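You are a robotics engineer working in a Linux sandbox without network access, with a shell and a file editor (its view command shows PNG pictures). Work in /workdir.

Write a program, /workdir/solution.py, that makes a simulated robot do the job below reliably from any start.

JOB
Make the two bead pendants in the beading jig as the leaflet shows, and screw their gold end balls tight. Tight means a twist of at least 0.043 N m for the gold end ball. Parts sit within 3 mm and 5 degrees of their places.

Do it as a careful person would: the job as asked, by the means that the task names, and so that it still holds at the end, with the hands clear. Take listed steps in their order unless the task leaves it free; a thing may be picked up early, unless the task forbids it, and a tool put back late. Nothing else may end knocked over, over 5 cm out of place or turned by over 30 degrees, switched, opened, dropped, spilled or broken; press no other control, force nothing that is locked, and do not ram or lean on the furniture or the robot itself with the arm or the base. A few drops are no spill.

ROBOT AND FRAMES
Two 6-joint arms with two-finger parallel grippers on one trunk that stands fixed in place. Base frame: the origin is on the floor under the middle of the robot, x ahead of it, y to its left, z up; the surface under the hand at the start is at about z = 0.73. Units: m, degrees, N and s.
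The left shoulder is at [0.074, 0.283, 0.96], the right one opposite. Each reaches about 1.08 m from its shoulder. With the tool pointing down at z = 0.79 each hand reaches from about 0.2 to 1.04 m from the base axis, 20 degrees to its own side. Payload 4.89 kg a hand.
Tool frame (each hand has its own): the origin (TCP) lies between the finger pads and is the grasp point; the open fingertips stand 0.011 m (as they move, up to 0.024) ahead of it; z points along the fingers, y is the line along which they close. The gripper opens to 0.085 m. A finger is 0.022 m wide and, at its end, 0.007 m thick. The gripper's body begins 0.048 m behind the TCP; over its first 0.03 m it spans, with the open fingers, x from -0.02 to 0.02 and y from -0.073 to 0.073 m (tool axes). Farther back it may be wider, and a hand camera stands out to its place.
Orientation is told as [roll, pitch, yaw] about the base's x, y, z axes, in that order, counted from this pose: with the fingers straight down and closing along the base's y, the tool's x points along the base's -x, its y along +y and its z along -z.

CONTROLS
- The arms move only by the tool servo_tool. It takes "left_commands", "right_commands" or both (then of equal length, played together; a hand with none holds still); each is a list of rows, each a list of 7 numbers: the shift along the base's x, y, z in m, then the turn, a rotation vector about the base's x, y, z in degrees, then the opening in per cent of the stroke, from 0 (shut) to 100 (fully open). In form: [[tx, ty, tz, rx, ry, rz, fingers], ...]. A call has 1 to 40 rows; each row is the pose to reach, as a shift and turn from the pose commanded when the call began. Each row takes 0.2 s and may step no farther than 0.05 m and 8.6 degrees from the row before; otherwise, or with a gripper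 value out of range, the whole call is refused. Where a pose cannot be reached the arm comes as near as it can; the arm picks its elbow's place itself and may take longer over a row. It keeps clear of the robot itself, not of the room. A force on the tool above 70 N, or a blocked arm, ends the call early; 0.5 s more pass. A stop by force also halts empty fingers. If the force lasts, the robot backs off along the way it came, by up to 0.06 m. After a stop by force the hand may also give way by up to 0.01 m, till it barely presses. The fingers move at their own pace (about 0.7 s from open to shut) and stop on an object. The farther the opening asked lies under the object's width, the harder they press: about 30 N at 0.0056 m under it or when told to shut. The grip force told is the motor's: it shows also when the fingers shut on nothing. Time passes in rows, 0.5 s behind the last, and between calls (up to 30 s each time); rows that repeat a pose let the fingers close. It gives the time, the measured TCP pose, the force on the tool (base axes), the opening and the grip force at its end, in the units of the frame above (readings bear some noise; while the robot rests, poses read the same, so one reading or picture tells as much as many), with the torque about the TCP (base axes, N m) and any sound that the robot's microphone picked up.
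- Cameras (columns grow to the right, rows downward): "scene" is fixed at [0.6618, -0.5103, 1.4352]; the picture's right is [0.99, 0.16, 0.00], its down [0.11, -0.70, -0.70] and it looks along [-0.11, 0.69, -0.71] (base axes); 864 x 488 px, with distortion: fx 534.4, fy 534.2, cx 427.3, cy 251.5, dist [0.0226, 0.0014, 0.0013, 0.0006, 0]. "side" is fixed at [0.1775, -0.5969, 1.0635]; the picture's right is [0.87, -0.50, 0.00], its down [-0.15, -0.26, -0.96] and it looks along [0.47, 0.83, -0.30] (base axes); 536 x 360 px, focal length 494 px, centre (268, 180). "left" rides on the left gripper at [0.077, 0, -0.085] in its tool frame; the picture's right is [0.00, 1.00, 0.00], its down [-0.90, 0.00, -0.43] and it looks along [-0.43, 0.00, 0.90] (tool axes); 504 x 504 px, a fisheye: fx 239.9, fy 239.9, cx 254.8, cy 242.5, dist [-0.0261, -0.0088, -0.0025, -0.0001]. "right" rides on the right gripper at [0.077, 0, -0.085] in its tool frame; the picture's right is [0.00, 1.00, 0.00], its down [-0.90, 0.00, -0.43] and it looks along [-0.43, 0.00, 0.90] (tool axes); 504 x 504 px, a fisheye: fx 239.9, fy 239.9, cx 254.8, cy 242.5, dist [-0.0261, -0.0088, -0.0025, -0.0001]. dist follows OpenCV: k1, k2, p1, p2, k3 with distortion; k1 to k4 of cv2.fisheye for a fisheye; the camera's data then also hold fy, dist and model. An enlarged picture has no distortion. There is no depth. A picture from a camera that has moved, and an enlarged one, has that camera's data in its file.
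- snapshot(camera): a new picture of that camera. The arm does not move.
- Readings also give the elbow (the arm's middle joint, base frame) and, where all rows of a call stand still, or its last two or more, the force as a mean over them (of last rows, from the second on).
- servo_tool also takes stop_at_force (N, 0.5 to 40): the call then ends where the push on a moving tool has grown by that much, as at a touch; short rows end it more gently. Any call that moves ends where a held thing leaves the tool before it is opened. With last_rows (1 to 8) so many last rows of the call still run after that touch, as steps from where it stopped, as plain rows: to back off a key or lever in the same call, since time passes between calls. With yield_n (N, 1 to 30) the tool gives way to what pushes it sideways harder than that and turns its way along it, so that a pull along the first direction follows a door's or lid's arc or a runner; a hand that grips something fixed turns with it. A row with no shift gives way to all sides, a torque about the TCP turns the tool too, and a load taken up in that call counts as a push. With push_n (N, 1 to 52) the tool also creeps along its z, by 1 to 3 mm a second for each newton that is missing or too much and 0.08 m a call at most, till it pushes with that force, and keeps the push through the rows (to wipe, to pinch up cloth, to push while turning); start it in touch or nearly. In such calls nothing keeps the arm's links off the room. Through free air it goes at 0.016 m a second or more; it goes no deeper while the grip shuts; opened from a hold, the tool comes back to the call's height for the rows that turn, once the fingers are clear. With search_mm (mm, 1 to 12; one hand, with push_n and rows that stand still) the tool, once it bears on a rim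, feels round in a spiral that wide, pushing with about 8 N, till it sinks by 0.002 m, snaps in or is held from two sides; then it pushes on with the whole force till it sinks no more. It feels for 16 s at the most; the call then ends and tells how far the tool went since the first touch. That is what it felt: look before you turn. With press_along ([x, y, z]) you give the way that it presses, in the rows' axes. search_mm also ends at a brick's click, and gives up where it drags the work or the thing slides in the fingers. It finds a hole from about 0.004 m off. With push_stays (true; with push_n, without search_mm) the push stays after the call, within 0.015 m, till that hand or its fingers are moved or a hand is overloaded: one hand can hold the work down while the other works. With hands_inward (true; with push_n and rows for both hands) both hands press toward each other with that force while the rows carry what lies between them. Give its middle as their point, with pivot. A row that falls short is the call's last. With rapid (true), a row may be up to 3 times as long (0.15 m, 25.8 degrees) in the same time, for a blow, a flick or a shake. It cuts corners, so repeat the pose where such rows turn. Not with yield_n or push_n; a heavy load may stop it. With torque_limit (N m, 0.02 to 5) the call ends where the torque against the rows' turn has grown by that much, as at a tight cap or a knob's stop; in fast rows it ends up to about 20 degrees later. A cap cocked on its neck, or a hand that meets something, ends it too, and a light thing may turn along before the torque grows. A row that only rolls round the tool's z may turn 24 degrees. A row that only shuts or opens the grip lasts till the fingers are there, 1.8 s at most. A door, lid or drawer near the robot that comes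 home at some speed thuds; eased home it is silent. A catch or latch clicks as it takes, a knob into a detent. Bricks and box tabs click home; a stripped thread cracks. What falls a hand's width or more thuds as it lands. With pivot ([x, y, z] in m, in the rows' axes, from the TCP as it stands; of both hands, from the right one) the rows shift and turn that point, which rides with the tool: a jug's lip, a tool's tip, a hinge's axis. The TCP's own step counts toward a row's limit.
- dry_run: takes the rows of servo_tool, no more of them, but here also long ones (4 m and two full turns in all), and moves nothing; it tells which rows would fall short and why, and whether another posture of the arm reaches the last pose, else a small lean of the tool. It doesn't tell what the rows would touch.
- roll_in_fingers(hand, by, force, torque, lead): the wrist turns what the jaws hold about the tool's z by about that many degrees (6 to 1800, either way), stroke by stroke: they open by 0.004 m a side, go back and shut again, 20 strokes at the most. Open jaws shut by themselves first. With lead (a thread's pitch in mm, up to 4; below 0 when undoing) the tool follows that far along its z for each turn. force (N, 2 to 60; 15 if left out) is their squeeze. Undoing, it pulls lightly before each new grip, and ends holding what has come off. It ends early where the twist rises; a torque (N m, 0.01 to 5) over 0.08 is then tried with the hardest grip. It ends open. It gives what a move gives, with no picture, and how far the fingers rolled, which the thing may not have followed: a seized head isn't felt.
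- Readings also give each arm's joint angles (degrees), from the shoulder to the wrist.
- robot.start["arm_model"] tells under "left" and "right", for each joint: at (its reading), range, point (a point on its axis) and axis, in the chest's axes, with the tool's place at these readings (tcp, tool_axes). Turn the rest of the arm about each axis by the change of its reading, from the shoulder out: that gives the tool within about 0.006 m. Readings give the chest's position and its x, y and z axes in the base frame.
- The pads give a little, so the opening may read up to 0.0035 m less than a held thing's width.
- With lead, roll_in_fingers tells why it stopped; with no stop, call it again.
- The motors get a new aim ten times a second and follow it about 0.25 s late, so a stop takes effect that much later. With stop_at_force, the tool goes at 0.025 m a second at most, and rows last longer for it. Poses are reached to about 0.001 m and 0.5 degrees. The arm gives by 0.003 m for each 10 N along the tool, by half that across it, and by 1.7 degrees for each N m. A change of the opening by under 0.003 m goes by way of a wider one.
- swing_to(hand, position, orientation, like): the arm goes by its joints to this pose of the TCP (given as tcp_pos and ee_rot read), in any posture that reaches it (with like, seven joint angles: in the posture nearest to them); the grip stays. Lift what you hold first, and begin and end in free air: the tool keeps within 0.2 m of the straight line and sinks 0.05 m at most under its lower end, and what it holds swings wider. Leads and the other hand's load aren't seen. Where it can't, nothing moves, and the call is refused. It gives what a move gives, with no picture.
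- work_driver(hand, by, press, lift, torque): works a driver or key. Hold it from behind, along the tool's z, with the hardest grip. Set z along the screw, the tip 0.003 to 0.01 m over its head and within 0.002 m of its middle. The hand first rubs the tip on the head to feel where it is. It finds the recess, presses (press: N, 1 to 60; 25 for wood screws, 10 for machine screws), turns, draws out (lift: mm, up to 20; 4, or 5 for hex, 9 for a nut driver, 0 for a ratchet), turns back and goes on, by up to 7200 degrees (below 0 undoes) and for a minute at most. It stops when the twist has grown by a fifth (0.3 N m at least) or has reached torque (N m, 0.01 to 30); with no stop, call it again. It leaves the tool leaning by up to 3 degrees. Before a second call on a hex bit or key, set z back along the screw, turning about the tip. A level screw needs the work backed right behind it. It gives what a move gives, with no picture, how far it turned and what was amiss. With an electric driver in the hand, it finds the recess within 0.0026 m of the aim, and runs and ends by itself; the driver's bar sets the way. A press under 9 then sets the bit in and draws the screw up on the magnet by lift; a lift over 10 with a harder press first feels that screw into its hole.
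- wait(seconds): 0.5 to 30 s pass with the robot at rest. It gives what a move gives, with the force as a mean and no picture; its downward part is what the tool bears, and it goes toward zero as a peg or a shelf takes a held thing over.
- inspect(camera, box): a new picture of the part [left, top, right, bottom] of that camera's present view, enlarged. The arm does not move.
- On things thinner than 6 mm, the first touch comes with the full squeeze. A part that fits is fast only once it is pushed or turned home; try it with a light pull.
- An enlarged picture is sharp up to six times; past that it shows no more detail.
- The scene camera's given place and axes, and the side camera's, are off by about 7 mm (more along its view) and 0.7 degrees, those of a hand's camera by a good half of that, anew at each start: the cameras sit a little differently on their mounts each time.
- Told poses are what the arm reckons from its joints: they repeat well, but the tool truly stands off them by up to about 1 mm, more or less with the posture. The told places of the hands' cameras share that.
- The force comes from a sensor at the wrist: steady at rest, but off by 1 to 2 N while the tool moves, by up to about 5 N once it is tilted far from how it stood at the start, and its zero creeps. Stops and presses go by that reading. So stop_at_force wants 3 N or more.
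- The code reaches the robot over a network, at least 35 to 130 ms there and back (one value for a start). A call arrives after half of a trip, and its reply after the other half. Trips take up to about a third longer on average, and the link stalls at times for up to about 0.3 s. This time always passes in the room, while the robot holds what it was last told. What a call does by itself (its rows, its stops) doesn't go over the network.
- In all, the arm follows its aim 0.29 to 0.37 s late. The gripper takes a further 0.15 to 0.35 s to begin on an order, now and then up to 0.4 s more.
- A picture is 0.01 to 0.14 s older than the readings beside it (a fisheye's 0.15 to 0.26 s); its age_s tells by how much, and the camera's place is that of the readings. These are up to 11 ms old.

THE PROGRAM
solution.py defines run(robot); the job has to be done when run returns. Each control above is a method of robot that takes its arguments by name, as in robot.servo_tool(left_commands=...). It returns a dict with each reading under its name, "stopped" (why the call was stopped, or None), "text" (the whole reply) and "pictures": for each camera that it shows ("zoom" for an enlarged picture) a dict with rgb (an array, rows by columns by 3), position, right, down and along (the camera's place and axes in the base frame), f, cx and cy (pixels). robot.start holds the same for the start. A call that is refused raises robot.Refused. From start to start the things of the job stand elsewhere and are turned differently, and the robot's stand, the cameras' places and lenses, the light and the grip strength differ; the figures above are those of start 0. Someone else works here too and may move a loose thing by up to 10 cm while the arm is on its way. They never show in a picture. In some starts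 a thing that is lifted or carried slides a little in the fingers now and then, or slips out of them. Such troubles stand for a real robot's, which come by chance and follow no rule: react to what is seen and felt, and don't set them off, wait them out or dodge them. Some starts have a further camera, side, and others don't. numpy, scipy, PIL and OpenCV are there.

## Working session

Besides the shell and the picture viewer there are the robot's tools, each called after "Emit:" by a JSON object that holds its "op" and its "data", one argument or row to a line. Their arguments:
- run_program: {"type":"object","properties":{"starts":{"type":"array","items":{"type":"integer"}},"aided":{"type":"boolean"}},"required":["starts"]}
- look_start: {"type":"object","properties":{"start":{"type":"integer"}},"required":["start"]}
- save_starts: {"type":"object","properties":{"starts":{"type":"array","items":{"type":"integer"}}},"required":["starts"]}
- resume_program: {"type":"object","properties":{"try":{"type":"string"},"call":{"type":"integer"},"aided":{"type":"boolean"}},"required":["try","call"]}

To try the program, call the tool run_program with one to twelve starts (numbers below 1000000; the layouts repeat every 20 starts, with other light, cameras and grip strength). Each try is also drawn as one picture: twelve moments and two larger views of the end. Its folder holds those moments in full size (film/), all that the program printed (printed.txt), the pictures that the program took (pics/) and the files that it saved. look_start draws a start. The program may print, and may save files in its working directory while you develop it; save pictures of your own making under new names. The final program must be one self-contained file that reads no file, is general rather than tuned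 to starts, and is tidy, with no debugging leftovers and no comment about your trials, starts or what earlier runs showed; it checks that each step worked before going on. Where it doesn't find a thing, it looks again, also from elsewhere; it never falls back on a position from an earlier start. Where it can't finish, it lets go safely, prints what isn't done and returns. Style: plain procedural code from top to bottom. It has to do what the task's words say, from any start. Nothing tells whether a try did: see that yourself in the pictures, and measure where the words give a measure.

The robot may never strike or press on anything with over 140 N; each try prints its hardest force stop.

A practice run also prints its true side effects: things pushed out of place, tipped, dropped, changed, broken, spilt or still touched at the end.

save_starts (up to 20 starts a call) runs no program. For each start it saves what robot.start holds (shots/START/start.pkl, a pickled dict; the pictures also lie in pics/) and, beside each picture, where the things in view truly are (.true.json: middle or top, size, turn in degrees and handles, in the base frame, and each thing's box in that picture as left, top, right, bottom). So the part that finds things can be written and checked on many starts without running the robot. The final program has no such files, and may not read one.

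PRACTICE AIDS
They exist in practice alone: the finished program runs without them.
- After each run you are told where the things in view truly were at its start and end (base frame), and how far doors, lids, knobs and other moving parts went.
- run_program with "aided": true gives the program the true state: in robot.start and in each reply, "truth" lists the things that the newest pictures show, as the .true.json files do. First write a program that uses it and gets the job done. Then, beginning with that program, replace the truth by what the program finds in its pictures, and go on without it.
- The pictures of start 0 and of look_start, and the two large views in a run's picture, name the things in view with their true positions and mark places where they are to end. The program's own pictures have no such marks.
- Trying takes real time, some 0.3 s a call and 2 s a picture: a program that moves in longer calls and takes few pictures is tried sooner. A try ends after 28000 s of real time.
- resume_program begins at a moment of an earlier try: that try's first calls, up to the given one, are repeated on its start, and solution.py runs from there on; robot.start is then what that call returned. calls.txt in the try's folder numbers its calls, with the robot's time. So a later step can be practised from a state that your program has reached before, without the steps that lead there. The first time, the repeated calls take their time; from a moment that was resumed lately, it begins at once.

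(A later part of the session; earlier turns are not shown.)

```bash
cd /workdir; cat src/a_head.py src/b_arm.py src/c_cam.py src/d_jig.py
```

```text
"""Make the two bead pendants in the beading jig and screw their gold end balls tight."""
import cv2
import numpy as np
from scipy.ndimage import gaussian_filter1d, map_coordinates, maximum_filter
from scipy.optimize import least_squares
from scipy.spatial.transform import Rotation

# ---------------------------------------------------------------- the parts (m)

TABLE = 0.73
JIG_TOP = TABLE + 0.030
JIG_SIZE = (0.032, 0.116)        # the white top: across, along
JIG_BASE = (0.062, 0.152)
SLOT = 0.036                     # from the jig's middle to each slot
BLOCK_TOP = TABLE + 0.023
BLOCK_SIZE = (0.044, 0.096)
BLOCK_HOLE = 0.024               # from the findings block's middle to each hole
EYE = 0.015                      # a pendant bar from below: eye, flange, rod
FLANGE = 0.003
FLANGE_RIM = (0.0078,)           # radii: the rim of the flange's upper face
SILVER_FACE = (0.0031, 0.0048)   # and the two rims of a silver bead's flat end
ROD = 0.072
ROD_TOP = JIG_TOP + FLANGE + ROD
LEAD = 0.0007                    # the end ball's thread
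TIGHT = 0.08                     # N m: the 0.043 asked for, and room for the wrist sensor's noise

# kind -> radius, height, rounding of the flank, radii of the circles on its ends (hole, rim), range of hue in degrees
BEADS = {"silver": (0.0068, 0.010, 0.28, (0.0025, 0.0060), None),
         "black": (0.0071, 0.013, 0.20, (0.00265, 0.00645), None),
         "cream": (0.0105, 0.018, 0.47, (0.00225,), None),
         "teal": (0.0076, 0.014, 0.28, (0.0024, 0.0060), (140, 205)),
         "blue": (0.0087, 0.018, 0.42, (0.00245,), (205, 250)),
         "orange": (0.0093, 0.016, 0.46, (0.0025,), (12, 50)),
         "red": (0.0111, 0.019, 0.47, (0.0025,), (-20, 14)),
         "gold": (0.0067, 0.014, 0.45, (0.0021,), (24, 58)),
         "green": (0.0091, 0.016, 0.60, (0.0026,), (75, 140)),
         "purple": (0.0076, 0.014, 0.25, (0.0024,), (250, 320))}

# the leaflet's steps in order: (pendant as seen from the jig's red stripe, part)
STEPS = [("left", "bar"), ("right", "bar"),
         ("left", "silver"), ("right", "black"), ("left", "teal"), ("right", "orange"),
         ("left", "cream"), ("right", "red"), ("left", "teal"), ("right", "blue"), ("left", "silver"),
         ("left", "gold"), ("right", "gold")]

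# ---------------------------------------------------------------- the robot

HANDS = ("left", "right")
SHOULDER = {"left": np.array([0.06, 0.42]), "right": np.array([0.06, -0.42])}
PARK = {"left": (0.42, 0.40), "right": (0.40, -0.45)}
REACH = 0.87
WALL = 0.325                     # a wrist this far left of the jig still keeps its forearm off the wall
WRIST = 0.24                     # from the TCP back to the wrist
FINGERS_DOWN = np.diag([-1.0, 1.0, -1.0])
UP = np.array([0.0, 0.0, 1.0])
STROKE = 0.0852
FINGER = 0.022                   # a finger's width
TIP = 0.024                      # the nearly shut fingertips stand this far ahead of the TCP
BEAD_GRIP = TABLE + TIP + 0.002  # heights of the TCP
BAR_GRIP = BLOCK_TOP + 0.060
TRAVEL = ROD_TOP + TIP + 0.022
BAR_TRAVEL = ROD_TOP + 0.125
SURVEY = TABLE + 0.23

reading = {}                     # the newest readings
aim = {}                         # hand -> commanded [position, (roll, pitch, yaw), opening]
lens = {}                        # hand -> the hand camera's data in the tool frame
grasped = {}                     # hand -> where its camera saw the held part at the grasp, in the tool frame
mount = {}                       # hand -> correction of the camera's told pose (turn, shift)
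jig = {}                         # hand -> the jig's (x, y, yaw) as that hand sees it
block = []                       # the findings block's x, y, yaw
loose = []                       # what was found on the table and in the block
astray = set()                   # the kinds of which a bead may have fallen over
pendant = {}                     # side -> the parts in place


# ---------------------------------------------------------------- moving

def note(reply):
    reading.update({k: v for k, v in reply.items() if k.startswith(HANDS)})
    return reply


def tcp(hand):
    return np.array(reading[hand + "_tcp_pos"], float)


def gap(hand):
    return reading[hand + "_finger_gap"]


def turn_of(angles):
    return Rotation.from_euler("xyz", angles, degrees=True)


def tool_axes(angles):
    return turn_of(angles).as_matrix() @ FINGERS_DOWN


def play(robot, hand, poses, **options):
    """Run poses (position, angles, opening in m) as one call; tell why it stopped, if it did."""
    place, angles, _ = aim[hand]
    back = turn_of(angles).inv()
    rows = [[*(p - place), *(turn_of(a) * back).as_rotvec(degrees=True), np.clip(100 * g / STROKE, 0, 100)]
            for p, a, g in poses]
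    stopped = note(robot.servo_tool(**{hand + "_commands": np.array(rows).tolist()}, **options))["stopped"]
    path = np.array([np.r_[p, a] for p, a, _ in [aim[hand]] + poses])
    end = path[-1]
    short = not stopped and np.linalg.norm(tcp(hand) - end[:3]) > 0.006
    if stopped or short:         # the commanded pose stays on the path, as far along as the tool got
        path = np.concatenate([np.linspace(a, b, 100) for a, b in zip(path, path[1:])])
        turned = (turn_of(path[:, 3:]).inv() * turn_of(reading[hand + "_ee_rot"])).magnitude()
        end = path[np.hypot(np.linalg.norm(path[:, :3] - tcp(hand), axis=1), 0.05 * turned).argmin()]
    aim[hand] = [tcp(hand) if short else end[:3], end[3:], poses[-1][2]]
    return "out of reach" if short else stopped


def move(robot, hand, *places, angles=None, opening=None, step=0.04, turn_step=8.0, rest=0, **options):
    """Go through the places in straight lines; the tool turns on the longest of them."""
    place, was, width = aim[hand]
    places = [np.asarray(p, float) for p in places] or [place]
    angles = was if angles is None else np.asarray(angles, float)
    width = width if opening is None else opening
    legs = list(zip([place] + places[:-1], places))
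    turning = int(np.argmax([np.linalg.norm((b - a)[:2]) for a, b in legs]))
    poses = []
    for i, (a, b) in enumerate(legs):
        first, last = (was if i <= turning else angles), (was if i < turning else angles)
        n = int(max(1, np.ceil(np.linalg.norm(b - a) / step), np.ceil(np.linalg.norm(last - first) / turn_step)))
        poses += [(a + (b - a) * k / n, first + (last - first) * k / n, width) for k in range(1, n + 1)]
    poses += poses[-1:] * rest
    while poses:
        n = min(len(poses), 40)
        while np.abs(poses[n - 1][1] - aim[hand][1]).max() > 330:
            n -= 1
        stopped = play(robot, hand, poses[:n], **options)
        if stopped:
            return stopped
        poses = poses[n:]
    return None


def go(robot, hand, place, angles=(0, 0, 0), opening=None, over=TRAVEL):
    """Go to a place in free air, above the pendants, and come to rest there."""
    over = max(over, min(aim[hand][0][2], place[2]))
    way = [at_height(aim[hand][0], over)] * int(aim[hand][0][2] < over) + [at_height(place, max(over, place[2]))]
    stopped = move(robot, hand, *way, *[place] * int(place[2] < over), angles=angles, opening=opening, rest=2)
    if not stopped:              # keep the reckoning of the commanded pose in step with the readings
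        off = tcp(hand) - aim[hand][0]
        turned = (reading[hand + "_ee_rot"] - aim[hand][1] + 180) % 360 - 180
        share = 1.0 if np.linalg.norm(off) > 0.002 or np.abs(turned).max() > 1 else 0.25
        aim[hand][:2] = aim[hand][0] + share * off, aim[hand][1] + share * turned
    return stopped


def lower(robot, hand, place, step=0.005, force=5):
    """Go to the place gently; tell whether the tool met something on the way."""
    return bool(move(robot, hand, place, step=step, stop_at_force=force))


def grip(robot, hand, opening):
    move(robot, hand, opening=opening)


def in_tool(hand, point):
    return (point - tcp(hand)) @ tool_axes(reading[hand + "_ee_rot"])


def in_room(hand, point):
    return tcp(hand) + tool_axes(reading[hand + "_ee_rot"]) @ point


def within_reach(hand, xy, height):
    """The nearest place at that height that the hand can take with its fingers straight down."""
    reach = np.interp(height, (TRAVEL, 1.0), (REACH + 0.03, REACH))
    out = np.asarray(xy[:2]) - SHOULDER[hand]
    x, y = xy[:2] - out * max(0.0, 1 - reach / np.linalg.norm(out))
    return np.array([x, min(y, jig["left"][1] + WALL) if jig else y, height])


def beyond_reach(hand, xy):
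    return xy[:2] - within_reach(hand, xy, TRAVEL)[:2]


# ---------------------------------------------------------------- cameras

def axes_of(picture):
    return np.c_[picture["right"], picture["down"], picture["along"]]


def corrected(picture, correction):
    """The picture with its camera's pose put right by a turn and a shift in the camera's axes."""
    axes = axes_of(picture)
    right, down, along = (axes @ Rotation.from_rotvec(correction[:3]).as_matrix()).T
    return dict(picture, position=picture["position"] + axes @ correction[3:6], right=right, down=down, along=along)


def project(picture, points):
    points = np.asarray(points, float)
    x, y, z = np.moveaxis((points - picture["position"]) @ axes_of(picture), -1, 0)
    if picture.get("model") == "fisheye":
        off = np.hypot(x, y) + 1e-12
        t = np.arctan2(off, z)
        bent = t * np.polyval([*picture["dist"][::-1], 1.0], t * t) / off
        return np.stack([picture["cx"] - 0.5 + picture["f"] * bent * x,
                         picture["cy"] - 0.5 + picture["fy"] * bent * y], -1)
    z = np.maximum(z, 1e-6)
    return np.stack([picture["cx"] + picture["f"] * x / z, picture["cy"] + picture["f"] * y / z], -1)


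def on_plane(picture, pixel, height):
    """Where the ray through a pixel of an enlarged picture meets the level plane at that height."""
    ray = axes_of(picture) @ [(pixel[0] - picture["cx"]) / picture["f"], (pixel[1] - picture["cy"]) / picture["f"], 1]
    return picture["position"] + ray * (height - picture["position"][2]) / ray[2]


def from_hand(hand, picture):
    """A hand camera's picture, placed by the tool's pose and the camera's measured mount."""
    return corrected(dict(picture, position=in_room(hand, lens[hand]["position"])), mount[hand])


def snapshot(robot, hand):
    return from_hand(hand, robot.snapshot(camera=hand)["pictures"][hand])


def enlarge(robot, hand, point, radius):
    """An enlarged picture of what lies within the radius of the point."""
    axes = tool_axes(reading[hand + "_ee_rot"])
    camera = from_hand(hand, dict(lens[hand], **{k: axes @ lens[hand][k] for k in ("right", "down", "along")}))
    half = max(30, camera["f"] * np.arctan(radius / np.linalg.norm(point - camera["position"])))
    u, v = np.clip(project(camera, point), half, np.array(camera["rgb"].shape[1::-1]) - half)
    box = [int(round(b)) for b in (u - half, v - half, u + half, v + half)]
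    return from_hand(hand, robot.inspect(camera=hand, box=box)["pictures"]["zoom"])


def flat(yaw):
    c, s = np.cos(np.radians(yaw)), np.sin(np.radians(yaw))
    return np.array([[c, -s], [s, c]])


def at_height(xy, height):
    xy = np.asarray(xy, float)[..., :2]
    return np.concatenate([xy, np.full(xy.shape[:-1] + (1,), height)], -1)


def apart(a, b):
    return np.linalg.norm(np.subtract(a[:2], b[:2]))


def grid(corner, size, cell):
    """Level points: rows run along x, columns along y."""
    return np.stack(np.meshgrid(*[c + np.arange(0, s, cell) for c, s in zip(corner, size)], indexing="ij"), -1)


def sample(picture, points):
    """The colours at a grid of points, and which of them the picture shows."""
    uv = project(picture, points).astype(np.float32)
    rows, columns = picture["rgb"].shape[:2]
    seen = (uv[..., 0] > 0) & (uv[..., 0] < columns - 1) & (uv[..., 1] > 0) & (uv[..., 1] < rows - 1)
    if picture.get("model") == "fisheye":
        seen &= np.hypot(uv[..., 0] - picture["cx"], uv[..., 1] - picture["cy"]) < 0.47 * columns
    colours = cv2.remap(picture["rgb"], uv[..., 0], uv[..., 1], cv2.INTER_LINEAR, borderMode=cv2.BORDER_REPLICATE)
    return colours.astype(np.float32), seen


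def ways(n):
    """n directions, evenly spread round a circle."""
    t = np.arange(n) * 2 * np.pi / n
    return np.c_[np.cos(t), np.sin(t)]


# ---------------------------------------------------------------- the jig

def spot_jig(picture):
    """The best match of the jig's white top with its two slots: (score, x, y, yaw)."""
    cell = 0.002
    points = grid((0.25, -0.45), (0.8, 1.1), cell)
    colours, seen = sample(picture, at_height(points, JIG_TOP))
    ahead = (at_height(points, JIG_TOP) - picture["position"]) @ axes_of(picture)
    seen &= ahead[..., 1] < 0.3 * ahead[..., 2]          # the gripper fills the picture below that
    seen = cv2.erode(seen.astype(np.uint8), np.ones((13, 51), np.uint8))
    blue = colours[..., 2]
    best = (0.0, 0.0, 0.0, 0.0)
    for yaw in range(-60, 61, 4):
        u, v = np.abs(np.moveaxis(grid((-0.07, -0.07), (0.141, 0.141), cell) @ flat(yaw), -1, 0))
        outside = np.maximum(u - JIG_SIZE[0] / 2, v - JIG_SIZE[1] / 2)
        slots = (u < 0.0025) & (np.abs(v - SLOT) < 0.007)
        pattern = cv2.GaussianBlur(((outside < 0) & ~slots).astype(np.float32), (0, 0), 0.8)
        near = (outside < 0.009).astype(np.float32)
        pattern = (pattern - pattern[near > 0].mean()) * near
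        mean = cv2.filter2D(blue, -1, near / near.sum())
        spread = np.sqrt(np.maximum(cv2.filter2D(blue * blue, -1, near) - near.sum() * mean ** 2, 100 * near.sum()))
        score = cv2.filter2D(blue, -1, pattern) / (spread * np.linalg.norm(pattern)) * seen
        i = np.unravel_index(score.argmax(), score.shape)
        best = max(best, (float(score[i]), *points[i], float(yaw)))
    return best


def jig_rim(pose):
    """Points on the rim of the jig's top and the outward direction at each."""
    t = np.linspace(-0.42, 0.42, 14)[:, None]
    points, outward = [], []
    for side in np.array([[1, 0], [-1, 0], [0, 1], [0, -1]]):
        points.append((side / 2 + t * side[::-1]) * JIG_SIZE)
        outward.append(side + 0 * t)
    axes = flat(pose[2]).T
    return at_height(np.vstack(points) @ axes + pose[:2], JIG_TOP), at_height(np.vstack(outward) @ axes, 0)


def rim_edges(picture, pose, reach):
    """The steps from white to darker within reach (m) of the jig's rim: pixels and their normals."""
    points, outward = jig_rim(pose)
    uv = project(picture, points)
    along = project(picture, points + 1e-4 * np.cross(outward, UP)) - uv
    along /= np.linalg.norm(along, axis=1, keepdims=True)
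    normal = along[:, ::-1] * [1, -1]
    normal *= np.sign(np.sum((project(picture, points + 1e-4 * outward) - uv) * normal, 1, keepdims=True))
    span = reach * picture["f"] / np.linalg.norm(points.mean(0) - picture["position"])
    s = np.arange(-span - 1, span + 1, 0.25)
    white = picture["rgb"][..., 1:].mean(2)
    line = uv[:, None] + normal[:, None] * s[:, None]
    profile = sum(map_coordinates(white, np.moveaxis(line + k * along[:, None], -1, 0)[::-1], order=1, mode="nearest")
                  for k in (-1, 0, 1))
    fall = -gaussian_filter1d(profile, 4, axis=1, order=1)
    return uv + normal * s[fall.argmax(1), None], normal


def fit_jig(pictures, pose):
    """Fit the jig's pose and the camera's mount to pictures with told camera poses.

    Gives both and the median misfit in pixels."""
    poses = [np.array(spot_jig(p)[1:]) for p in pictures]
    x = np.r_[np.zeros(6), pose]
    for reach in (0.005, 0.003, 0.0012, 0.0008):
        edges = [rim_edges(corrected(p, x[:6]), j, reach) for p, j in zip(pictures, poses)]

        def misfit(x):
            rim = jig_rim(x[6:])[0]
            return np.concatenate([np.sum((project(corrected(p, x[:6]), rim) - uv) * normal, 1)
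                                   for p, (uv, normal) in zip(pictures, edges)] + [x[:3] / 0.012, x[3:6] / 0.012])

        fit = least_squares(misfit, x, loss="soft_l1", f_scale=0.4, x_scale=[1e-3] * 8 + [0.1])
        x, poses = fit.x, [fit.x[6:]] * len(pictures)
    return x[6:], x[:6], float(np.median(np.abs(fit.fun)))


def calibrate(robot, hand):
    """Find the jig, then measure it and the mount of this hand's camera from several sides."""
    known = [pose[:2] for pose in jig.values()]
    for place in 2 * known or [(0.64, 0.12), (0.60, -0.02), (0.60, 0.26), (0.50, 0.10), (0.72, 0.05)]:
        go(robot, hand, within_reach(hand, place, SURVEY + 0.02), opening=STROKE)
        score, *pose = spot_jig(snapshot(robot, hand))
        if score < 0.7 or any(apart(pose, xy) > 0.02 for xy in known):
            print("NO JIG", hand, score, pose)  # dev
            continue
        pictures = []
        for dx, dy, rise, yaw in [(0.02, 0, 0.20, 0), (0, -0.02, 0.125, -70), (-0.01, -0.045, 0.125, 0),
                                  (-0.01, 0.045, 0.125, 0), (0, 0.02, 0.125, 70)]:
            go(robot, hand, within_reach(hand, np.add(pose[:2], [dx, dy]), JIG_TOP + rise), (0, 0, yaw))
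            pictures.append(enlarge(robot, hand, at_height(pose, JIG_TOP), 0.08))
        pose, correction, misfit = fit_jig(pictures, pose)
        print("calibrate", hand, score, pose, np.degrees(correction[:3]), correction[3:] * 1000, misfit)  # dev
        if misfit < 0.9:
            jig[hand], mount[hand] = pose, correction
            return


def slot_of(hand, side):
    return jig[hand][:2] + flat(jig[hand][2]) @ [0, SLOT if side == "left" else -SLOT]


def outside(pose, size, xy):
    """How far a place lies outside a rectangle."""
    return np.linalg.norm(np.maximum(np.abs((np.asarray(xy[:2]) - pose[:2]) @ flat(pose[2])) - np.divide(size, 2), 0))
```

```bash
cd /workdir; cat src/e_bead.py src/f_bar.py src/g_look.py
```

```text
# ---------------------------------------------------------------- finding beads

def patch(offset, radius):
    """A filter that takes the mean over a disc, set off from the middle (in cells)."""
    n = int(radius + np.abs(offset).max())
    rows, columns = np.mgrid[-n:n + 1, -n:n + 1]
    disc = (np.hypot(rows - offset[0], columns - offset[1]) <= radius).astype(np.float32)
    return disc / disc.sum()


def in_view(picture, points):
    """Which points a wide hand picture shows clear of the gripper, and not too much from the side."""
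    rays = points - picture["position"]
    rays /= np.linalg.norm(rays, axis=-1, keepdims=True)
    _, down, along = np.moveaxis(rays @ axes_of(picture), -1, 0)
    return (down < 0.13) & (along > 0.62) & (rays[..., 2] < -0.72)


def contrasts(colours, blur):
    """The slopes of a picture along its columns and its rows, with colour counting more than shade."""
    logs = cv2.GaussianBlur(np.log(colours + 15), (0, 0), blur)
    return np.gradient(2.5 * logs - 1.5 * logs.mean(2, keepdims=True), axis=(0, 1))


def spots(picture):
    """Small things with edges all round them in a wide picture: (strength, x, y), strongest first."""
    cell = 0.0015
    points = at_height(grid(picture["position"][:2] - 0.39, (0.78, 0.78), cell), TABLE + 0.008)
    along_x, along_y = contrasts(sample(picture, points)[0], 0.7)
    rim, around = [], []
    for way in ways(16).astype(np.float32):
        edges = np.tanh(np.linalg.norm(way[0] * along_x + way[1] * along_y, axis=2) / 0.17)
        rim.append(cv2.filter2D(edges, -1, patch(0.007 / cell * way, 0.004 / cell)))
        around.append(cv2.filter2D(edges, -1, patch(0.020 / cell * way, 0.004 / cell)))
    score = np.sort(rim, axis=0)[:6].mean(0) - 0.8 * np.sort(around, axis=0)[4:9].mean(0)
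    score = cv2.GaussianBlur(score, (0, 0), 1.5)
    peaks = (score == maximum_filter(score, 13)) & (score > 0.06) & in_view(picture, points)
    return sorted(((float(s), *p[:2]) for s, p in zip(score[peaks], points[peaks])), reverse=True)


def edge_view(picture, point, radius):
    """The enlarged picture redrawn as if aimed at the point, with its edges in sixteen directions."""
    along = point - picture["position"]
    distance = np.linalg.norm(along)
    down = np.cross(along, picture["right"]) / np.linalg.norm(np.cross(along, picture["right"]))
    pixel = max(0.0002, distance / 1100, radius / 240)
    half = int(radius / pixel)
    view = dict(position=picture["position"], right=np.cross(down, along / distance), down=down, along=along / distance,
                f=distance / pixel, cx=half, cy=half, pixel=pixel)
    rows, columns = np.mgrid[-half:half + 1, -half:half + 1] * pixel
    points = point + rows[..., None] * view["down"] + columns[..., None] * view["right"]
    smooth = cv2.GaussianBlur(picture["rgb"].astype(np.float32), (0, 0), 0.35 * picture["f"] / view["f"] + 0.2)
    view["rgb"] = sample(dict(picture, rgb=smooth), points)[0]
    down, right = contrasts(view["rgb"], 1.1)
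    view["edges"] = []
    for c, s in ways(32)[:16].astype(np.float32):
        across = np.linalg.norm(c * right + s * down, axis=2)
        sides = [cv2.warpAffine(across, np.float32([[1, 0, k * c], [0, 1, k * s]]), across.shape) for k in (-3.5, 3.5)]
        ridge = across - 0.5 * (sides[0] + sides[1] + np.linalg.norm(c * down - s * right, axis=2))
        view["edges"].append(np.tanh(np.maximum(cv2.GaussianBlur(ridge, (0, 0), 0.8), 0) / 0.03))
    return view


def look_at(robot, hand, point, radius):
    return edge_view(enlarge(robot, hand, point, radius), point, radius)


def turned_shape(radii, heights, centre, axis):
    """Points on a turned body with these radii at these heights along its axis."""
    side = np.cross(axis, [1.0, 0.0, 0.0] if abs(axis[0]) < 0.9 else [0.0, 1.0, 0.0])
    side /= np.linalg.norm(side)
    round_ = ways(96) @ [side, np.cross(axis, side)]
    return np.concatenate([centre + r * round_ + h * axis for r, h in zip(radii, heights)])


def outline(view, points):
    """32 pixels spread evenly along the outline of a convex body."""
    hull = cv2.convexHull(np.float32(project(view, points)))[:, 0]
    hull = np.vstack([hull, hull[:1]])
    run = np.r_[0, np.cumsum(np.linalg.norm(np.diff(hull, axis=0), axis=1))]
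    return np.stack([np.interp(np.arange(32) / 32 * run[-1], run, part) for part in hull.T], -1)


def edges_between(view, a, b):
    """The picture's edges that run like the line from one pixel to another."""
    return view["edges"][int(round(np.arctan2(b[0] - a[0], a[1] - b[1]) / np.pi * 16)) % 16]


def profile(kind):
    """A bead's radii, and their heights along its axis. An end ball has a dome above and a bevel below."""
    radius, height, rounding, _, _ = BEADS[kind]
    s = np.sin(np.linspace(-np.pi / 2, np.pi / 2, 13))
    taper = rounding * (s ** 2 + 0.6 * s ** 8)
    if kind == "gold":
        taper = np.where(s > 0, np.abs(s) ** 2.5, rounding * s ** 8)
    return radius * np.sqrt(1 - taper), s * height / 2


def resting(kind, xy, axis):
    """The middle of a bead that rests on the table with its axis that way."""
    radii, heights = profile(kind)
    return at_height(xy, TABLE + np.max(radii * np.hypot(*axis[:2]) - heights * axis[2]))


def bead_outlines(view, kind, centre, axis):
    """The outline of a bead, then the circles on the end that the camera sees."""
    _, height, _, circles, _ = BEADS[kind]
    lines = [outline(view, turned_shape(*profile(kind), centre, axis))]
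    facing = np.dot(view["position"] - centre, axis) / np.linalg.norm(view["position"] - centre)
    if facing < -0.25 or facing > 0.25 and kind != "gold":
        end = [np.sign(facing) * (height / 2 - 0.0003)]
        lines += [outline(view, turned_shape([r], end, centre, axis)) for r in circles]
    return lines


def best_shift(view, lines, reach):
    """Slide outlines over the edges by up to reach (m): the best score and its shift in pixels."""
    n = int(reach / view["pixel"])
    weights = [1.0, 0.8, 0.6][:len(lines)]
    total = sum(weight * cv2.getRectSubPix(edges_between(view, line[i - 2], line[i]), (2 * n + 1,) * 2, line[i - 1])
                for line, weight in zip(lines, weights) for i in range(32))
    total = cv2.GaussianBlur(total / (32 * sum(weights)), (0, 0), 0.6)
    row, column = np.unravel_index(total.argmax(), total.shape)
    return float(total[row, column]), np.array([column - n, row - n], float)


def match_bead(view, kind, centre, reach, axis=UP):
    """Fit a bead of that kind near the centre, at the centre's height: (score, centre)."""
    for reach in (reach, 0.0016):
        score, shift = best_shift(view, bead_outlines(view, kind, centre, axis), reach)
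        centre = on_plane(view, project(view, centre) + shift, centre[2])
    return score, centre


def fit_bead(views, kind, xy, reach):
    """The bead of that kind that best explains the pictures: upright, or tipped if such a bead may have fallen."""
    lies = [(0, 0)]
    if kind in astray:
        lies += [(90, yaw) for yaw in range(-90, 270 if kind == "gold" else 90, 10)]
        lies += [(180, 0)] if kind == "gold" else [(48, yaw) for yaw in range(-180, 180, 15)]
    fits = []
    for tilt, yaw in lies:
        axis = turn_of((0, -tilt, yaw)).apply(UP)
        scores, centres = zip(*[match_bead(view, kind, resting(kind, xy, axis), reach, axis) for view in views])
        fits.append(dict(kind=kind, centre=np.median(centres, axis=0), axis=axis, tilt=tilt, yaw=yaw,
                         score=np.mean(scores)))
    return max(fits, key=lambda part: part["score"] - 0.05 * bool(part["tilt"]))


def bead_colour(view, part):
    """Hue and saturation of the fitted bead, its brightness against the ground and that of its top against it."""
    kind, centre, axis = part["kind"], part["centre"], part["axis"]
    lines = bead_outlines(view, kind, centre, axis)
    middle = lines[0].mean(0)

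    def median_in(line, hole=None):
        mask = cv2.fillPoly(np.zeros(view["rgb"].shape[:2], np.uint8), [np.int32(line)], 1)
        if hole is not None:
            cv2.fillPoly(mask, [np.int32(hole)], 0)
        return np.median(view["rgb"][mask > 0], axis=0) + 1 if mask.any() else np.ones(3)

    body = median_in(middle + 0.85 * (lines[0] - middle), lines[1] if len(lines) > 1 else None)
    ground = median_in(middle + 1.8 * (lines[0] - middle), middle + 1.2 * (lines[0] - middle))
    top = outline(view, turned_shape([0.0018], [BEADS[kind][1] / 2], centre, axis))
    hue, saturation, _ = cv2.cvtColor(np.float32([[body]]), cv2.COLOR_RGB2HSV)[0, 0]
    return hue, saturation, body.max() / ground.max(), median_in(top).max() / body.max()


def looks_right(view, part):
    """Whether a fitted bead is clear enough and has its kind's colour and, if it stands, its hole."""
    kind = part["kind"]
    glossy = kind in ("black", "teal") or kind == "silver" and part["tilt"]      # their flanks mirror the table
    if part["score"] < (0.44 if glossy else 0.62 if kind == "gold" else 0.55):
        return False
    hue, saturation, brightness, top = bead_colour(view, part)
    if BEADS[kind][4]:
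        low, high = BEADS[kind][4]
        colour = (hue - low) % 360 < high - low and saturation > 0.3
    else:                                        # warm light tints what has no colour
        colour = saturation < (0.5 if 15 < hue < 75 else 0.28) and (brightness < 0.65) == (kind == "black")
    if kind == "gold":
        return colour and brightness > 0.6 and (top > 0.7 or part["tilt"] > 0)
    hole = bead_outlines(view, kind, part["centre"], UP)[1:2]
    return colour and (part["tilt"] > 0 or (top < 0.8 or kind == "black") and best_shift(view, hole, 0.0004)[0] > 0.33)


def name_beads(view, xy, reach):
    """The beads near that place in an enlarged picture."""
    found = [part for part in (fit_bead([view], kind, xy, reach) for kind in BEADS) if looks_right(view, part)]
    return [part for part in found if all(
        other["score"] <= part["score"] or apart(other["centre"], part["centre"]) > 0.012 for other in found)]


# ---------------------------------------------------------------- finding pendant bars

def flange_spots(picture):
    """Colourless discs on wood in a wide picture: (strength, x, y), strongest first."""
    cell = 0.0015
    points = at_height(grid(picture["position"][:2] - 0.39, (0.78, 0.78), cell), BLOCK_TOP + FLANGE)
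    colours = sample(picture, points)[0] + 10
    warmth = np.log(colours[..., 0] / colours[..., 2])
    tint = np.log(colours.max(2) / colours.min(2))
    around = np.sort([cv2.filter2D(warmth, -1, patch(0.014 / cell * way, 0.003 / cell)) for way in ways(12)], axis=0)
    score = around[2] - cv2.filter2D(tint, -1, patch((0, 0), 0.0065 / cell))
    peaks = (score == maximum_filter(score, 15)) & (score > 0.15) & in_view(picture, points)
    return sorted(((float(s), *p[:2]) for s, p in zip(score[peaks], points[peaks])), reverse=True)


def match_rings(view, radii, centre, reach):
    """Fit level rings near the centre, at the centre's height: (score, centre)."""
    for reach in (reach, 0.0016):
        score, shift = best_shift(view, [outline(view, turned_shape([r], [0], centre, UP)) for r in radii], reach)
        centre = on_plane(view, project(view, centre) + shift, centre[2])
    return score, centre


def match_part(view, kind, centre, reach):
    """Fit an upright bead, or the upper face of a bar's flange: (score, centre)."""
    return match_rings(view, FLANGE_RIM, centre, reach) if kind == "bar" else match_bead(view, kind, centre, reach)


def edge_along(view, start, end):
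    """How clearly the picture shows an edge from one point to another."""
    a, b = project(view, [start, end])
    return map_coordinates(edges_between(view, a, b), np.linspace(a, b, 30).T[::-1], order=1).mean()


def match_block(view, flange):
    """Fit the findings block's top, given a flange over one of its holes: (score, (x, y, yaw))."""
    corners = np.array([[1, 1], [1, -1], [-1, -1], [-1, 1], [1, 1]]) * BLOCK_SIZE / 2
    view = dict(view, edges=[cv2.GaussianBlur(maximum_filter(e, 5), (0, 0), 1.5) for e in view["edges"]])
    best = (0.0, None)
    for yaw in np.arange(-180, 180, 0.5):
        middle = flange[:2] + flat(yaw) @ [0, BLOCK_HOLE]
        rim = at_height(middle + corners @ flat(yaw).T, BLOCK_TOP)
        score = np.mean([edge_along(view, a, b) for a, b in zip(rim, rim[1:])])
        if score > best[0]:
            best = (score, np.r_[middle, (yaw + 90) % 180 - 90])
    return best


def name_bar(robot, hand, xy):
    """The bar that stands in the findings block near that place, or None. Its eye lies along the block."""
    point = at_height(xy, BLOCK_TOP + FLANGE)
    view = look_at(robot, hand, point, 0.085)
    score, centre = match_part(view, "bar", point, 0.012)
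    wood, pose = match_block(view, centre)
    dbg("bar", xy=xy); print("name_bar", xy, score, centre, wood, pose)  # dev
    if score < 0.6 or wood < 0.5:
        return None
    block[:] = pose
    return dict(kind="bar", centre=centre, tilt=0, yaw=pose[2], score=score)


def lying_bar_scores(picture, points):
    """How well a bar fits with its flange at each point of a millimetre grid and its rod along the grid's rows."""
    def at(values, along, across=0):
        return np.roll(values, (-along, -across), (0, 1))

    def above(values, *others):
        return np.tanh((values - np.max(others, axis=0)) / 0.1)

    white = cv2.blur(np.log(sample(picture, points)[0][..., 2] + 15), (2, 4))
    line = cv2.blur(above(white, at(white, 0, -4), at(white, 0, 4)), (1, 20))
    rod = np.min([at(line, along) for along in (16, 36, 58)], axis=0)
    flange = sum(above(at(white, -2, side), at(white, 6, side), at(white, -2, 3 * side)) for side in (-4, 4)) / 2
    return (2 * rod + flange - np.maximum(at(line, 88), 0)) / 3 * in_view(picture, points)


def find_lying_bar(robot, hand, place):
    """Look from three sides for a bar that lies near that place: (its flange's x and y, its rod's yaw), or None."""
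    pictures = []
    for offset in [(0.08, 0.0), (0.0, 0.07), (-0.01, -0.07)]:
        go(robot, hand, within_reach(hand, place[:2] + offset, SURVEY), opening=STROKE)
        pictures.append(snapshot(robot, hand))
        dbg("lyingsurvey", place=place)  # dev
    square = grid((-0.25, -0.25), (0.5, 0.5), 0.001)
    best = (0.5, None)
    for yaw in range(-180, 180, 3):
        points = at_height(square @ flat(yaw).T + place[:2], TABLE + 0.006)
        scores = np.median([lying_bar_scores(p, points) for p in pictures], axis=0)
        scores *= np.linalg.norm(square, axis=2) < 0.17
        i = np.unravel_index(scores.argmax(), scores.shape)
        if scores[i] > best[0]:
            best = (scores[i], (points[i][:2], yaw))
    print("  lying", best, [(t["centre"], t["tilt"]) for t in robot.truth if t["name"] == "pendant bar"], best[1] and best[1][0] + flat(best[1][1]) @ [0.027, 0])  # dev
    return best[1]


# ---------------------------------------------------------------- looking for parts

def remember(part):
    if part:
        loose[:] = [other for other in loose if apart(other["centre"], part["centre"]) > 0.01] + [part]
    return part


def forget(part):
    loose[:] = [other for other in loose if other is not part]


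def on_station(xy):
    """Whether a place belongs to the jig's part of the bench: the leaflet stands behind, other work on the right."""
    ahead, left = xy[:2] - jig["left"][:2]
    return ahead < (0.16 if left < 0.25 else 0.08) and left > -0.33


def examine(robot, hand, xy):
    """Note the beads near that place, and give them by their kinds."""
    view = look_at(robot, hand, at_height(xy, TABLE + 0.008), 0.036)
    parts = {part["kind"]: remember(part) for part in name_beads(view, xy, 0.016)
             if outside(jig[hand], JIG_BASE, part["centre"]) > 0.002}
    dbg("bead", xy=xy, parts=parts); [print("  seen", part["kind"], part["centre"], round(part["score"], 2), part["tilt"], part["yaw"]) for part in parts.values()]  # dev
    return parts


def look_near(robot, hand, place, radius, bars=0, thorough=False):
    """From where the hand is, examine the likeliest spots near the place; if thorough, also faint and known ones."""
    picture = snapshot(robot, hand)
    dbg("survey")  # dev
    eye, depth, found = picture["position"], 24 if thorough else 10, []
    hidden = [eye[:2] + (slot_of(hand, side) - eye[:2]) * (eye[2] - TABLE - 0.008) / (eye[2] - z)
              for side in pendant for z in np.arange(JIG_TOP, ROD_TOP + 0.01, 0.005)]    # behind the pendants

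    def unknown(xy):
        return (outside(jig[hand], JIG_BASE, xy) > 0.002 and apart(xy, place) < radius
                and (on_station(xy) or apart(xy, place) < 0.13)
                and all(apart(xy, other) > 0.016 for other in hidden + [p["centre"] for p in loose if not thorough]))

    if bars:
        for _, *xy in [s for s in flange_spots(picture) if unknown(s[1:])][:depth // 2]:
            if sum(part["kind"] == "bar" for part in loose) < bars:
                remember(name_bar(robot, hand, xy))
    for strength, *xy in [s for s in spots(picture) if unknown(s[1:])
                          and not (block and outside(block, BLOCK_SIZE, s[1:]) < 0.002)][:depth]:
        if strength > 1.5 / depth and unknown(xy):
            found += examine(robot, hand, xy).values()
    return found


def look_around(robot, place, bars=0, thorough=False):
    """Look over the table from high above that place."""
    hand = take_turn(robot, "right" if place[1] < jig["left"][1] - 0.25 and "right" in jig else "left")
    above = within_reach(hand, (min(place[0], jig[hand][0] + 0.06), place[1]), SURVEY)
    go(robot, hand, above, opening=STROKE)
    for part in look_near(robot, hand, place, 0.5, bars, thorough):
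        if part["tilt"]:         # a print on the leaflet can pass for a fallen bead, but not from two places
            centre = part["centre"]
            go(robot, hand, within_reach(hand, above + [0, np.copysign(0.09, centre[1] - above[1]), 0], SURVEY))
            _, again = match_bead(look_at(robot, hand, centre, 0.036), part["kind"], centre, 0.016, part["axis"])
            print("  second view", part["kind"], centre, round(_, 2), round(apart(again, centre) * 1000, 1), true_in_hand(robot, hand, centre))  # dev
            if apart(again, centre) > 0.003:
                forget(part)


def park(robot, hand):
    """Take the hand out of the way; tell whether it got there."""
    for _ in range(2):
        if apart(tcp(hand), PARK[hand]) > 0.01:
            go(robot, hand, at_height(PARK[hand], SURVEY + 0.04), opening=STROKE)
    return apart(tcp(hand), PARK[hand]) <= 0.01


def take_turn(robot, hand):
    """Make room for this hand."""
    if not park(robot, HANDS[hand == "left"]):
        raise RuntimeError("there was no room for the %s hand" % hand)
    return hand


def hand_for(xy):
    left, right = (apart(xy, SHOULDER[hand]) for hand in HANDS)
    return "right" if left > max(REACH, right) and "right" in jig else "left"


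def search(robot, kinds, least=0):
    """Look over the table, ever more closely and from at least so many places, till all these parts are known."""
    def missing():
        return [k for k in kinds if sum(part["kind"] == k for part in loose) < kinds.count(k)]

    views = [(0.03, 0.16), (0.03, -0.14), (-0.11, -0.14), (-0.11, 0.16), (0.06, 0.0), (-0.26, 0.0),
             (0.03, 0.28), (0.05, -0.22), (-0.24, 0.24), (-0.24, -0.22)]
    for n, view in enumerate(2 * views):
        if n >= least and not missing():
            return
        if n >= 8:
            astray.update(missing())
        look_around(robot, jig["left"][:2] + view, kinds.count("bar") * ("bar" in missing()), thorough=n >= 4)


def stand_over(robot, kind):
    """Bring a hand above a loose part of that kind and make sure that it stands there, free to grasp: (hand, part)."""
    for attempt in range(10):
        search(robot, [kind])
        part = max((p for p in loose if p["kind"] == kind), default=None,
                   key=lambda p: (on_station(p["centre"]), not p["tilt"], p["score"]))
        if part is None:
            break
        if part["tilt"] or attempt > 1:
            astray.add(kind)
        xy = part["centre"][:2]
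        hand = take_turn(robot, hand_for(xy))
        yaw = part["yaw"] if kind == "bar" else free_yaw(hand, part)
        go(robot, hand, within_reach(hand, xy, TRAVEL), (0, 0, yaw), opening_for(kind))
        forget(part)
        if kind == "bar":
            part = remember(name_bar(robot, hand, xy))
        else:
            part = study(robot, hand, kind, xy) if kind in astray else examine(robot, hand, xy).get(kind)
        if part is None:
            print("NOT THERE", kind, xy, part)  # dev
            look_again(robot, kind, xy)
        elif kind != "bar" and awkward(hand, part):
            reset_bead(robot, hand, part)
        else:
            astray.clear()
            return hand, part
    raise RuntimeError("no %s was found that could be picked up" % called(kind))


def look_again(robot, kind, xy):
    """A part was not where it had been: find out what now stands around that place."""
    if kind == "bar":
        block.clear()
        loose[:] = [part for part in loose if part["kind"] != "bar"]
    look_around(robot, xy, 2 * (kind == "bar"))


def called(kind):
    return {"bar": "pendant bar", "gold": "gold end ball"}.get(kind, kind + " bead")
```

```bash
cd /workdir; cat src/h_pick.py
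```

```text
# ---------------------------------------------------------------- picking up

def opening_for(kind):
    return 0.016 if kind == "bar" else 2 * BEADS[kind][0] + 0.012


def holds(hand, kind):
    width = 0.004 if kind == "bar" else 2 * BEADS[kind][0]
    return max(width - 0.0035, 0.0015) < gap(hand) < width + 0.002


def obstacles(hand, part):
    """What stands around the part, as rows of x, y, radius and top."""
    rows = [(*p["centre"][:2], 0.002, BLOCK_TOP + FLANGE + ROD) if p["kind"] == "bar" else
            (*p["centre"][:2], BEADS.get(p["kind"], [0.01])[0], TABLE + 0.02) for p in loose if p is not part]
    for side, parts in pendant.items():
        rows += [(*slot_of(hand, side), 0.012, ROD_TOP - 0.01)]
        rows += [(*slot_of(hand, side), 0.007, ROD_TOP + 0.009 * ("gold" in parts))]
    for pose, size, top in [(jig[hand], JIG_BASE, TABLE + 0.012), (jig[hand], JIG_SIZE, JIG_TOP),
                            (block, BLOCK_SIZE, BLOCK_TOP)]:
        if len(pose):
            rim = ways(120) / np.abs(ways(120)).max(1, keepdims=True) * size / 2
            rows += [(*xy, 0.0, top) for xy in rim @ flat(pose[2]).T + pose[:2]]
    return np.array(rows)


def clearance(things, point, angles, seat, opening):
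    """How far the gripper stays from the things when that seat in the tool is at the point."""
    boxes = [(0.0, 0.012, opening / 2 + 0.014, -TIP),        # middle x, half x, half y, begins so far behind the TCP
             (0.0, 0.020, opening / 2 + 0.034, 0.014), (0.0, 0.020, 0.070, 0.040),
             (0.070, 0.031, 0.016, 0.084), (-0.044, 0.014, 0.018, 0.080), (0.0, 0.039, 0.039, 0.096),
             (0.0, 0.065, 0.065, 0.170)]
    least = 1.0
    for share in np.linspace(0, 1, 8):
        points = np.c_[things[:, :2], TABLE + share * (things[:, 3] - TABLE)]
        x, y, z = ((points - point) @ tool_axes(angles) + seat).T
        for middle, half_x, half_y, behind in boxes:
            beside = np.hypot(np.maximum(np.abs(x - middle) - half_x, 0), np.maximum(np.abs(y) - half_y, 0))
            least = min(least, np.maximum(beside - things[:, 2], 2 * (z + behind)).min())
    return least


def room_at(hand, part, yaw):
    place = at_height(part["centre"], BEAD_GRIP)
    return clearance(obstacles(hand, part), place, (0, 0, yaw), 0, opening_for(part["kind"]))


def free_yaw(hand, part):
    """The least turn of the gripper that leaves it room to grasp the bead."""
    return max(range(-100, 101, 10), key=lambda yaw: min(room_at(hand, part, yaw), 0.012) - abs(yaw) * 2e-5)


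def note_bump(hand):
    """A finger has come down on something: keep clear of both their places from now on."""
    for way in (-1, 1):
        remember(dict(kind="other", centre=in_room(hand, [0, way * (gap(hand) / 2 + 0.01), TIP])))


def pick_up(robot, hand, part):
    """Grasp the part under the hand and lift it: (where it sits in the tool, the part as last seen), or None."""
    kind = part["kind"]
    if kind == "bar":
        place = at_height(part["centre"], BAR_GRIP)
        go(robot, hand, at_height(place, BAR_GRIP + 0.045), (0, 0, part["yaw"]), over=BAR_GRIP + 0.045)
    else:
        look_near(robot, hand, part["centre"], 0.07)
        place = at_height(part["centre"], BEAD_GRIP)
        move(robot, hand, at_height(place, TRAVEL), angles=(0, 0, free_yaw(hand, part)), opening=opening_for(kind))
        print("  yaw", aim[hand][1][2], "room", clearance(obstacles(hand, part), place, aim[hand][1], 0, aim[hand][2]))  # dev
        blocked = lower(robot, hand, at_height(place, BEAD_GRIP + 0.04))
        forget(part)
        seen = examine(robot, hand, place).get(kind)
        if blocked or not seen or apart(seen["centre"], place) > 0.004:
            print("LOW LOOK FAILED", blocked, seen)  # dev
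            return None
        print("  low look", (seen["centre"] - part["centre"]) * 1000, seen["score"])  # dev
        part, place = seen, at_height(seen["centre"], BEAD_GRIP)
        move(robot, hand, at_height(place, BEAD_GRIP + 0.025))
    forget(part)
    if lower(robot, hand, place) and tcp(hand)[2] > place[2] + 0.002:
        print("BLOCKED", tcp(hand))  # dev
        note_bump(hand)
        return None
    grip(robot, hand, 0)
    if not holds(hand, kind):
        print("EMPTY", gap(hand))  # dev
        grip(robot, hand, opening_for(kind))
        return None
    seat = in_tool(hand, part["centre"]) * [1, 0, 1]
    seen = look_in_hand(robot, hand, kind, seat)
    grasped[hand] = seat if seen is None or apart(seen, seat) > 0.002 else seen
    move(robot, hand, aim[hand][0] + 0.02 * UP, step=0.008)
    return seat, part


def look_in_hand(robot, hand, kind, seat):
    """Where the held part is now, in the tool frame; None if it isn't seen."""
    point = in_room(hand, seat)
    view = look_at(robot, hand, point, 0.022)
    if kind == "silver":         # its flank mirrors the fingers, so only its flat end stands out
        score, centre = match_rings(view, SILVER_FACE, point + 0.0055 * UP, 0.006)
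        centre = at_height(centre, point[2])
    else:
        score, centre = match_part(view, kind, point, 0.006)
    dbg("held", kind=kind, seat=seat); print("  in hand", kind, round(score, 2), (in_tool(hand, centre) - seat) * 1000, "seat", seat * 1000, "gap", gap(hand), true_in_hand(robot, hand))  # dev
    return in_tool(hand, centre) if score > 0.3 else None


# ---------------------------------------------------------------- parts that lie awkwardly

def study(robot, hand, kind, xy):
    """Look from three sides for a bead that may have fallen over, to tell how it lies; None if it isn't there."""
    views = []
    for yaw in (-60, 0, 60):
        go(robot, hand, within_reach(hand, xy - flat(yaw) @ [0.04, 0], TRAVEL), (0, 0, yaw), STROKE)
        views.append(look_at(robot, hand, at_height(xy, TABLE + 0.008), 0.036))
        dbg("study", kind=kind, xy=xy)  # dev
    part = fit_bead(views, kind, xy, 0.012)
    print("  study", part["kind"], part["centre"], part["tilt"], part["yaw"], round(part["score"], 2), [bool(looks_right(view, part)) for view in views], true_in_hand(robot, hand, part["centre"]))  # dev
    return remember(part) if any(looks_right(view, part) for view in views) else None


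def awkward(hand, part):
    """Whether a bead has fallen over, lies too far out or too close to something for the usual grasp."""
    least = 0.010 if part["kind"] in astray else 0.002
    return part["tilt"] or beyond_reach(hand, part["centre"]).any() or room_at(hand, part, free_yaw(hand, part)) < least


def resetting_angles(hand, part):
    """Pairs of tool angles to grasp the bead with and to set it down with, the best first."""
    out, heading = beyond_reach(hand, part["centre"]), (part["yaw"] + 180) % 360 - 180
    if out.any():                # lean out toward it, so that the wrist stays behind
        lean = np.degrees(np.arcsin(min(np.linalg.norm(out) / WRIST, 0.6)))
        return [[(0, -lean, np.degrees(np.arctan2(out[1], out[0])))] * 2]
    tip_up = [(0, -15, heading), (0, min(part["tilt"] - 15, 55), 0)]
    turn_round = [[(0, 0, yaw), (0, 0, np.clip((yaw - heading + 180) % 360 - 180, -120, 120))]
                  for yaw in sorted(range(-100, 101, 10), key=abs)]
    return [tip_up] * bool(part["tilt"] and abs(heading) <= 100) + turn_round


def under_seat(angles, seat):
    """How far the fingertips' lowest corner lies under that point of the tool."""
    return max((tool_axes(angles) @ np.subtract(seat, [x, 0, TIP]))[2] for x in (-FINGER / 2, FINGER / 2))


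def reach_down(robot, hand, point, angles, seat, over):
    """Bring that seat in the tool down to the point, from straight above; tell whether it got there."""
    place = point - tool_axes(angles) @ seat
    go(robot, hand, at_height(place, over), angles, over=over)
    if not lower(robot, hand, place + 0.01 * UP):
        lower(robot, hand, place, 0.002, 4)
    print("  tip", (tcp(hand) - place) * 1000, reading[hand + "_ee_rot"], gap(hand))  # dev
    return tcp(hand)[2] < place[2] + 0.003


def shift_part(robot, hand, kind, seat, start, grasp, end, release):
    """Take a part from one point to another, with the tool at these angles; tell whether the fingers got hold of it."""
    grip(robot, hand, opening_for(kind))
    held = reach_down(robot, hand, start, grasp, seat, TRAVEL)
    if held:
        grip(robot, hand, 0)
        held = gap(hand) > 0.0015
    else:
        note_bump(hand)
    if held:
        reach_down(robot, hand, end, release, seat, BAR_TRAVEL if kind == "bar" else TRAVEL)
    let_go(robot, hand, kind)
    return held


def free_place(hand, near, height, room):
    """The place in front of the jig that has most room, or the nearest one that has plenty."""
    return max(at_height(grid(jig[hand][:2] - [0.24, 0.16], (0.07, 0.33), 0.02), height).reshape(-1, 3),
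               key=lambda point: min(room(point), 0.04) - 0.01 * apart(point, near))


def reset_bead(robot, hand, part):
    """Move a bead to a free place in front of the jig, and stand it up there if it can be grasped across its axis."""
    kind, centre = part["kind"], part["centre"]
    things, opening = obstacles(hand, part), opening_for(kind)

    def lowest(angles, aside):   # the seat at which the fingertips just clear the table
        return np.array([aside, 0, TIP - (centre[2] - TABLE - 0.001 - under_seat(angles, [aside, 0, TIP]))])

    plans = [(grasp, release, lowest(grasp, aside)) for grasp, release in resetting_angles(hand, part)
             for aside in (0, -0.003, 0.003, -0.006, 0.006)]
    grasp, release, seat = max(plans, key=lambda p: min(clearance(things, centre, p[0], p[2], opening), 0.002))
    height = max(TABLE + under_seat(release, seat), resting(kind, centre, UP)[2]) + 0.0015
    free = free_place(hand, centre, height, lambda point: clearance(things, point, release, seat, opening))
    print("RESET", kind, centre, part["tilt"], part["yaw"], round(part["score"], 2), np.array(grasp[1:]), np.array(release[1:]), seat, free, "room %.3f %.3f" % (clearance(things, centre, grasp, seat, opening), clearance(things, free, release, seat, opening)), true_in_hand(robot, hand, centre))  # dev
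    if shift_part(robot, hand, kind, seat, centre, grasp, free, release):
        part["centre"] = free


def reset_bar(robot, place, hole):
    """Stand a bar that lies near that place back in its hole; first lay it in front of the jig, tip toward the jig."""
    hand, opening = take_turn(robot, "left"), opening_for("bar")
    tips, corner = np.array([0, 0, TIP - 0.005]), np.array([-0.007, 0, TIP - 0.0033])      # seats in the fingers
    laid = False
    for _ in range(6):
        found = find_lying_bar(robot, hand, place)
        if not found:
            return
        place, yaw = found
        things = obstacles(hand, None)
        start = at_height(place + flat(yaw) @ [0.022, 0], TABLE + 0.006)
        if laid and abs(yaw) < 75:               # it lies at 95 degrees, so the tool pitches by that much
            end = hole + 0.016 * UP
            release = max([(0, -40, turn) for turn in sorted(range(-60, 61, 10), key=abs)],
                          key=lambda angles: min(clearance(things, end, angles, corner, opening), 0.01))
            print("RAISE", start, yaw, release, clearance(things, start, (0, 55, yaw), corner, opening), clearance(things, end, release, corner, opening))  # dev
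            if shift_part(robot, hand, "bar", corner, start, (0, 55, yaw), end, release):
                place = hole
                if remember(standing_bar(robot, hand, hole)):
                    return
            laid = False
        else:
            grasp = (0, 0, (yaw + 90) % 180 - 90)
            release = (0, 0, np.clip(grasp[2] - yaw, -120, 120))
            heading = yaw + release[2] - grasp[2]
            start = max([start + at_height(flat(yaw) @ [along, 0], 0) for along in (0, 0.013, 0.026)],
                        key=lambda point: min(clearance(things, point, grasp, tips, opening), 0.003))
            end = free_place(hand, place, TABLE + 0.007, lambda point: min(
                clearance(things, point + at_height(flat(heading) @ [along, 0], 0), (0, 55, heading), corner, opening)
                for along in (-0.06, -0.03, 0, 0.04)))
            print("LAY", start, yaw, end, heading, clearance(things, start, grasp, tips, opening))  # dev
            laid = shift_part(robot, hand, "bar", tips, start, grasp, end, release)
            place = end if laid else place


def standing_bar(robot, hand, hole):
    go(robot, hand, within_reach(hand, hole, TRAVEL))
    return name_bar(robot, hand, hole)
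```

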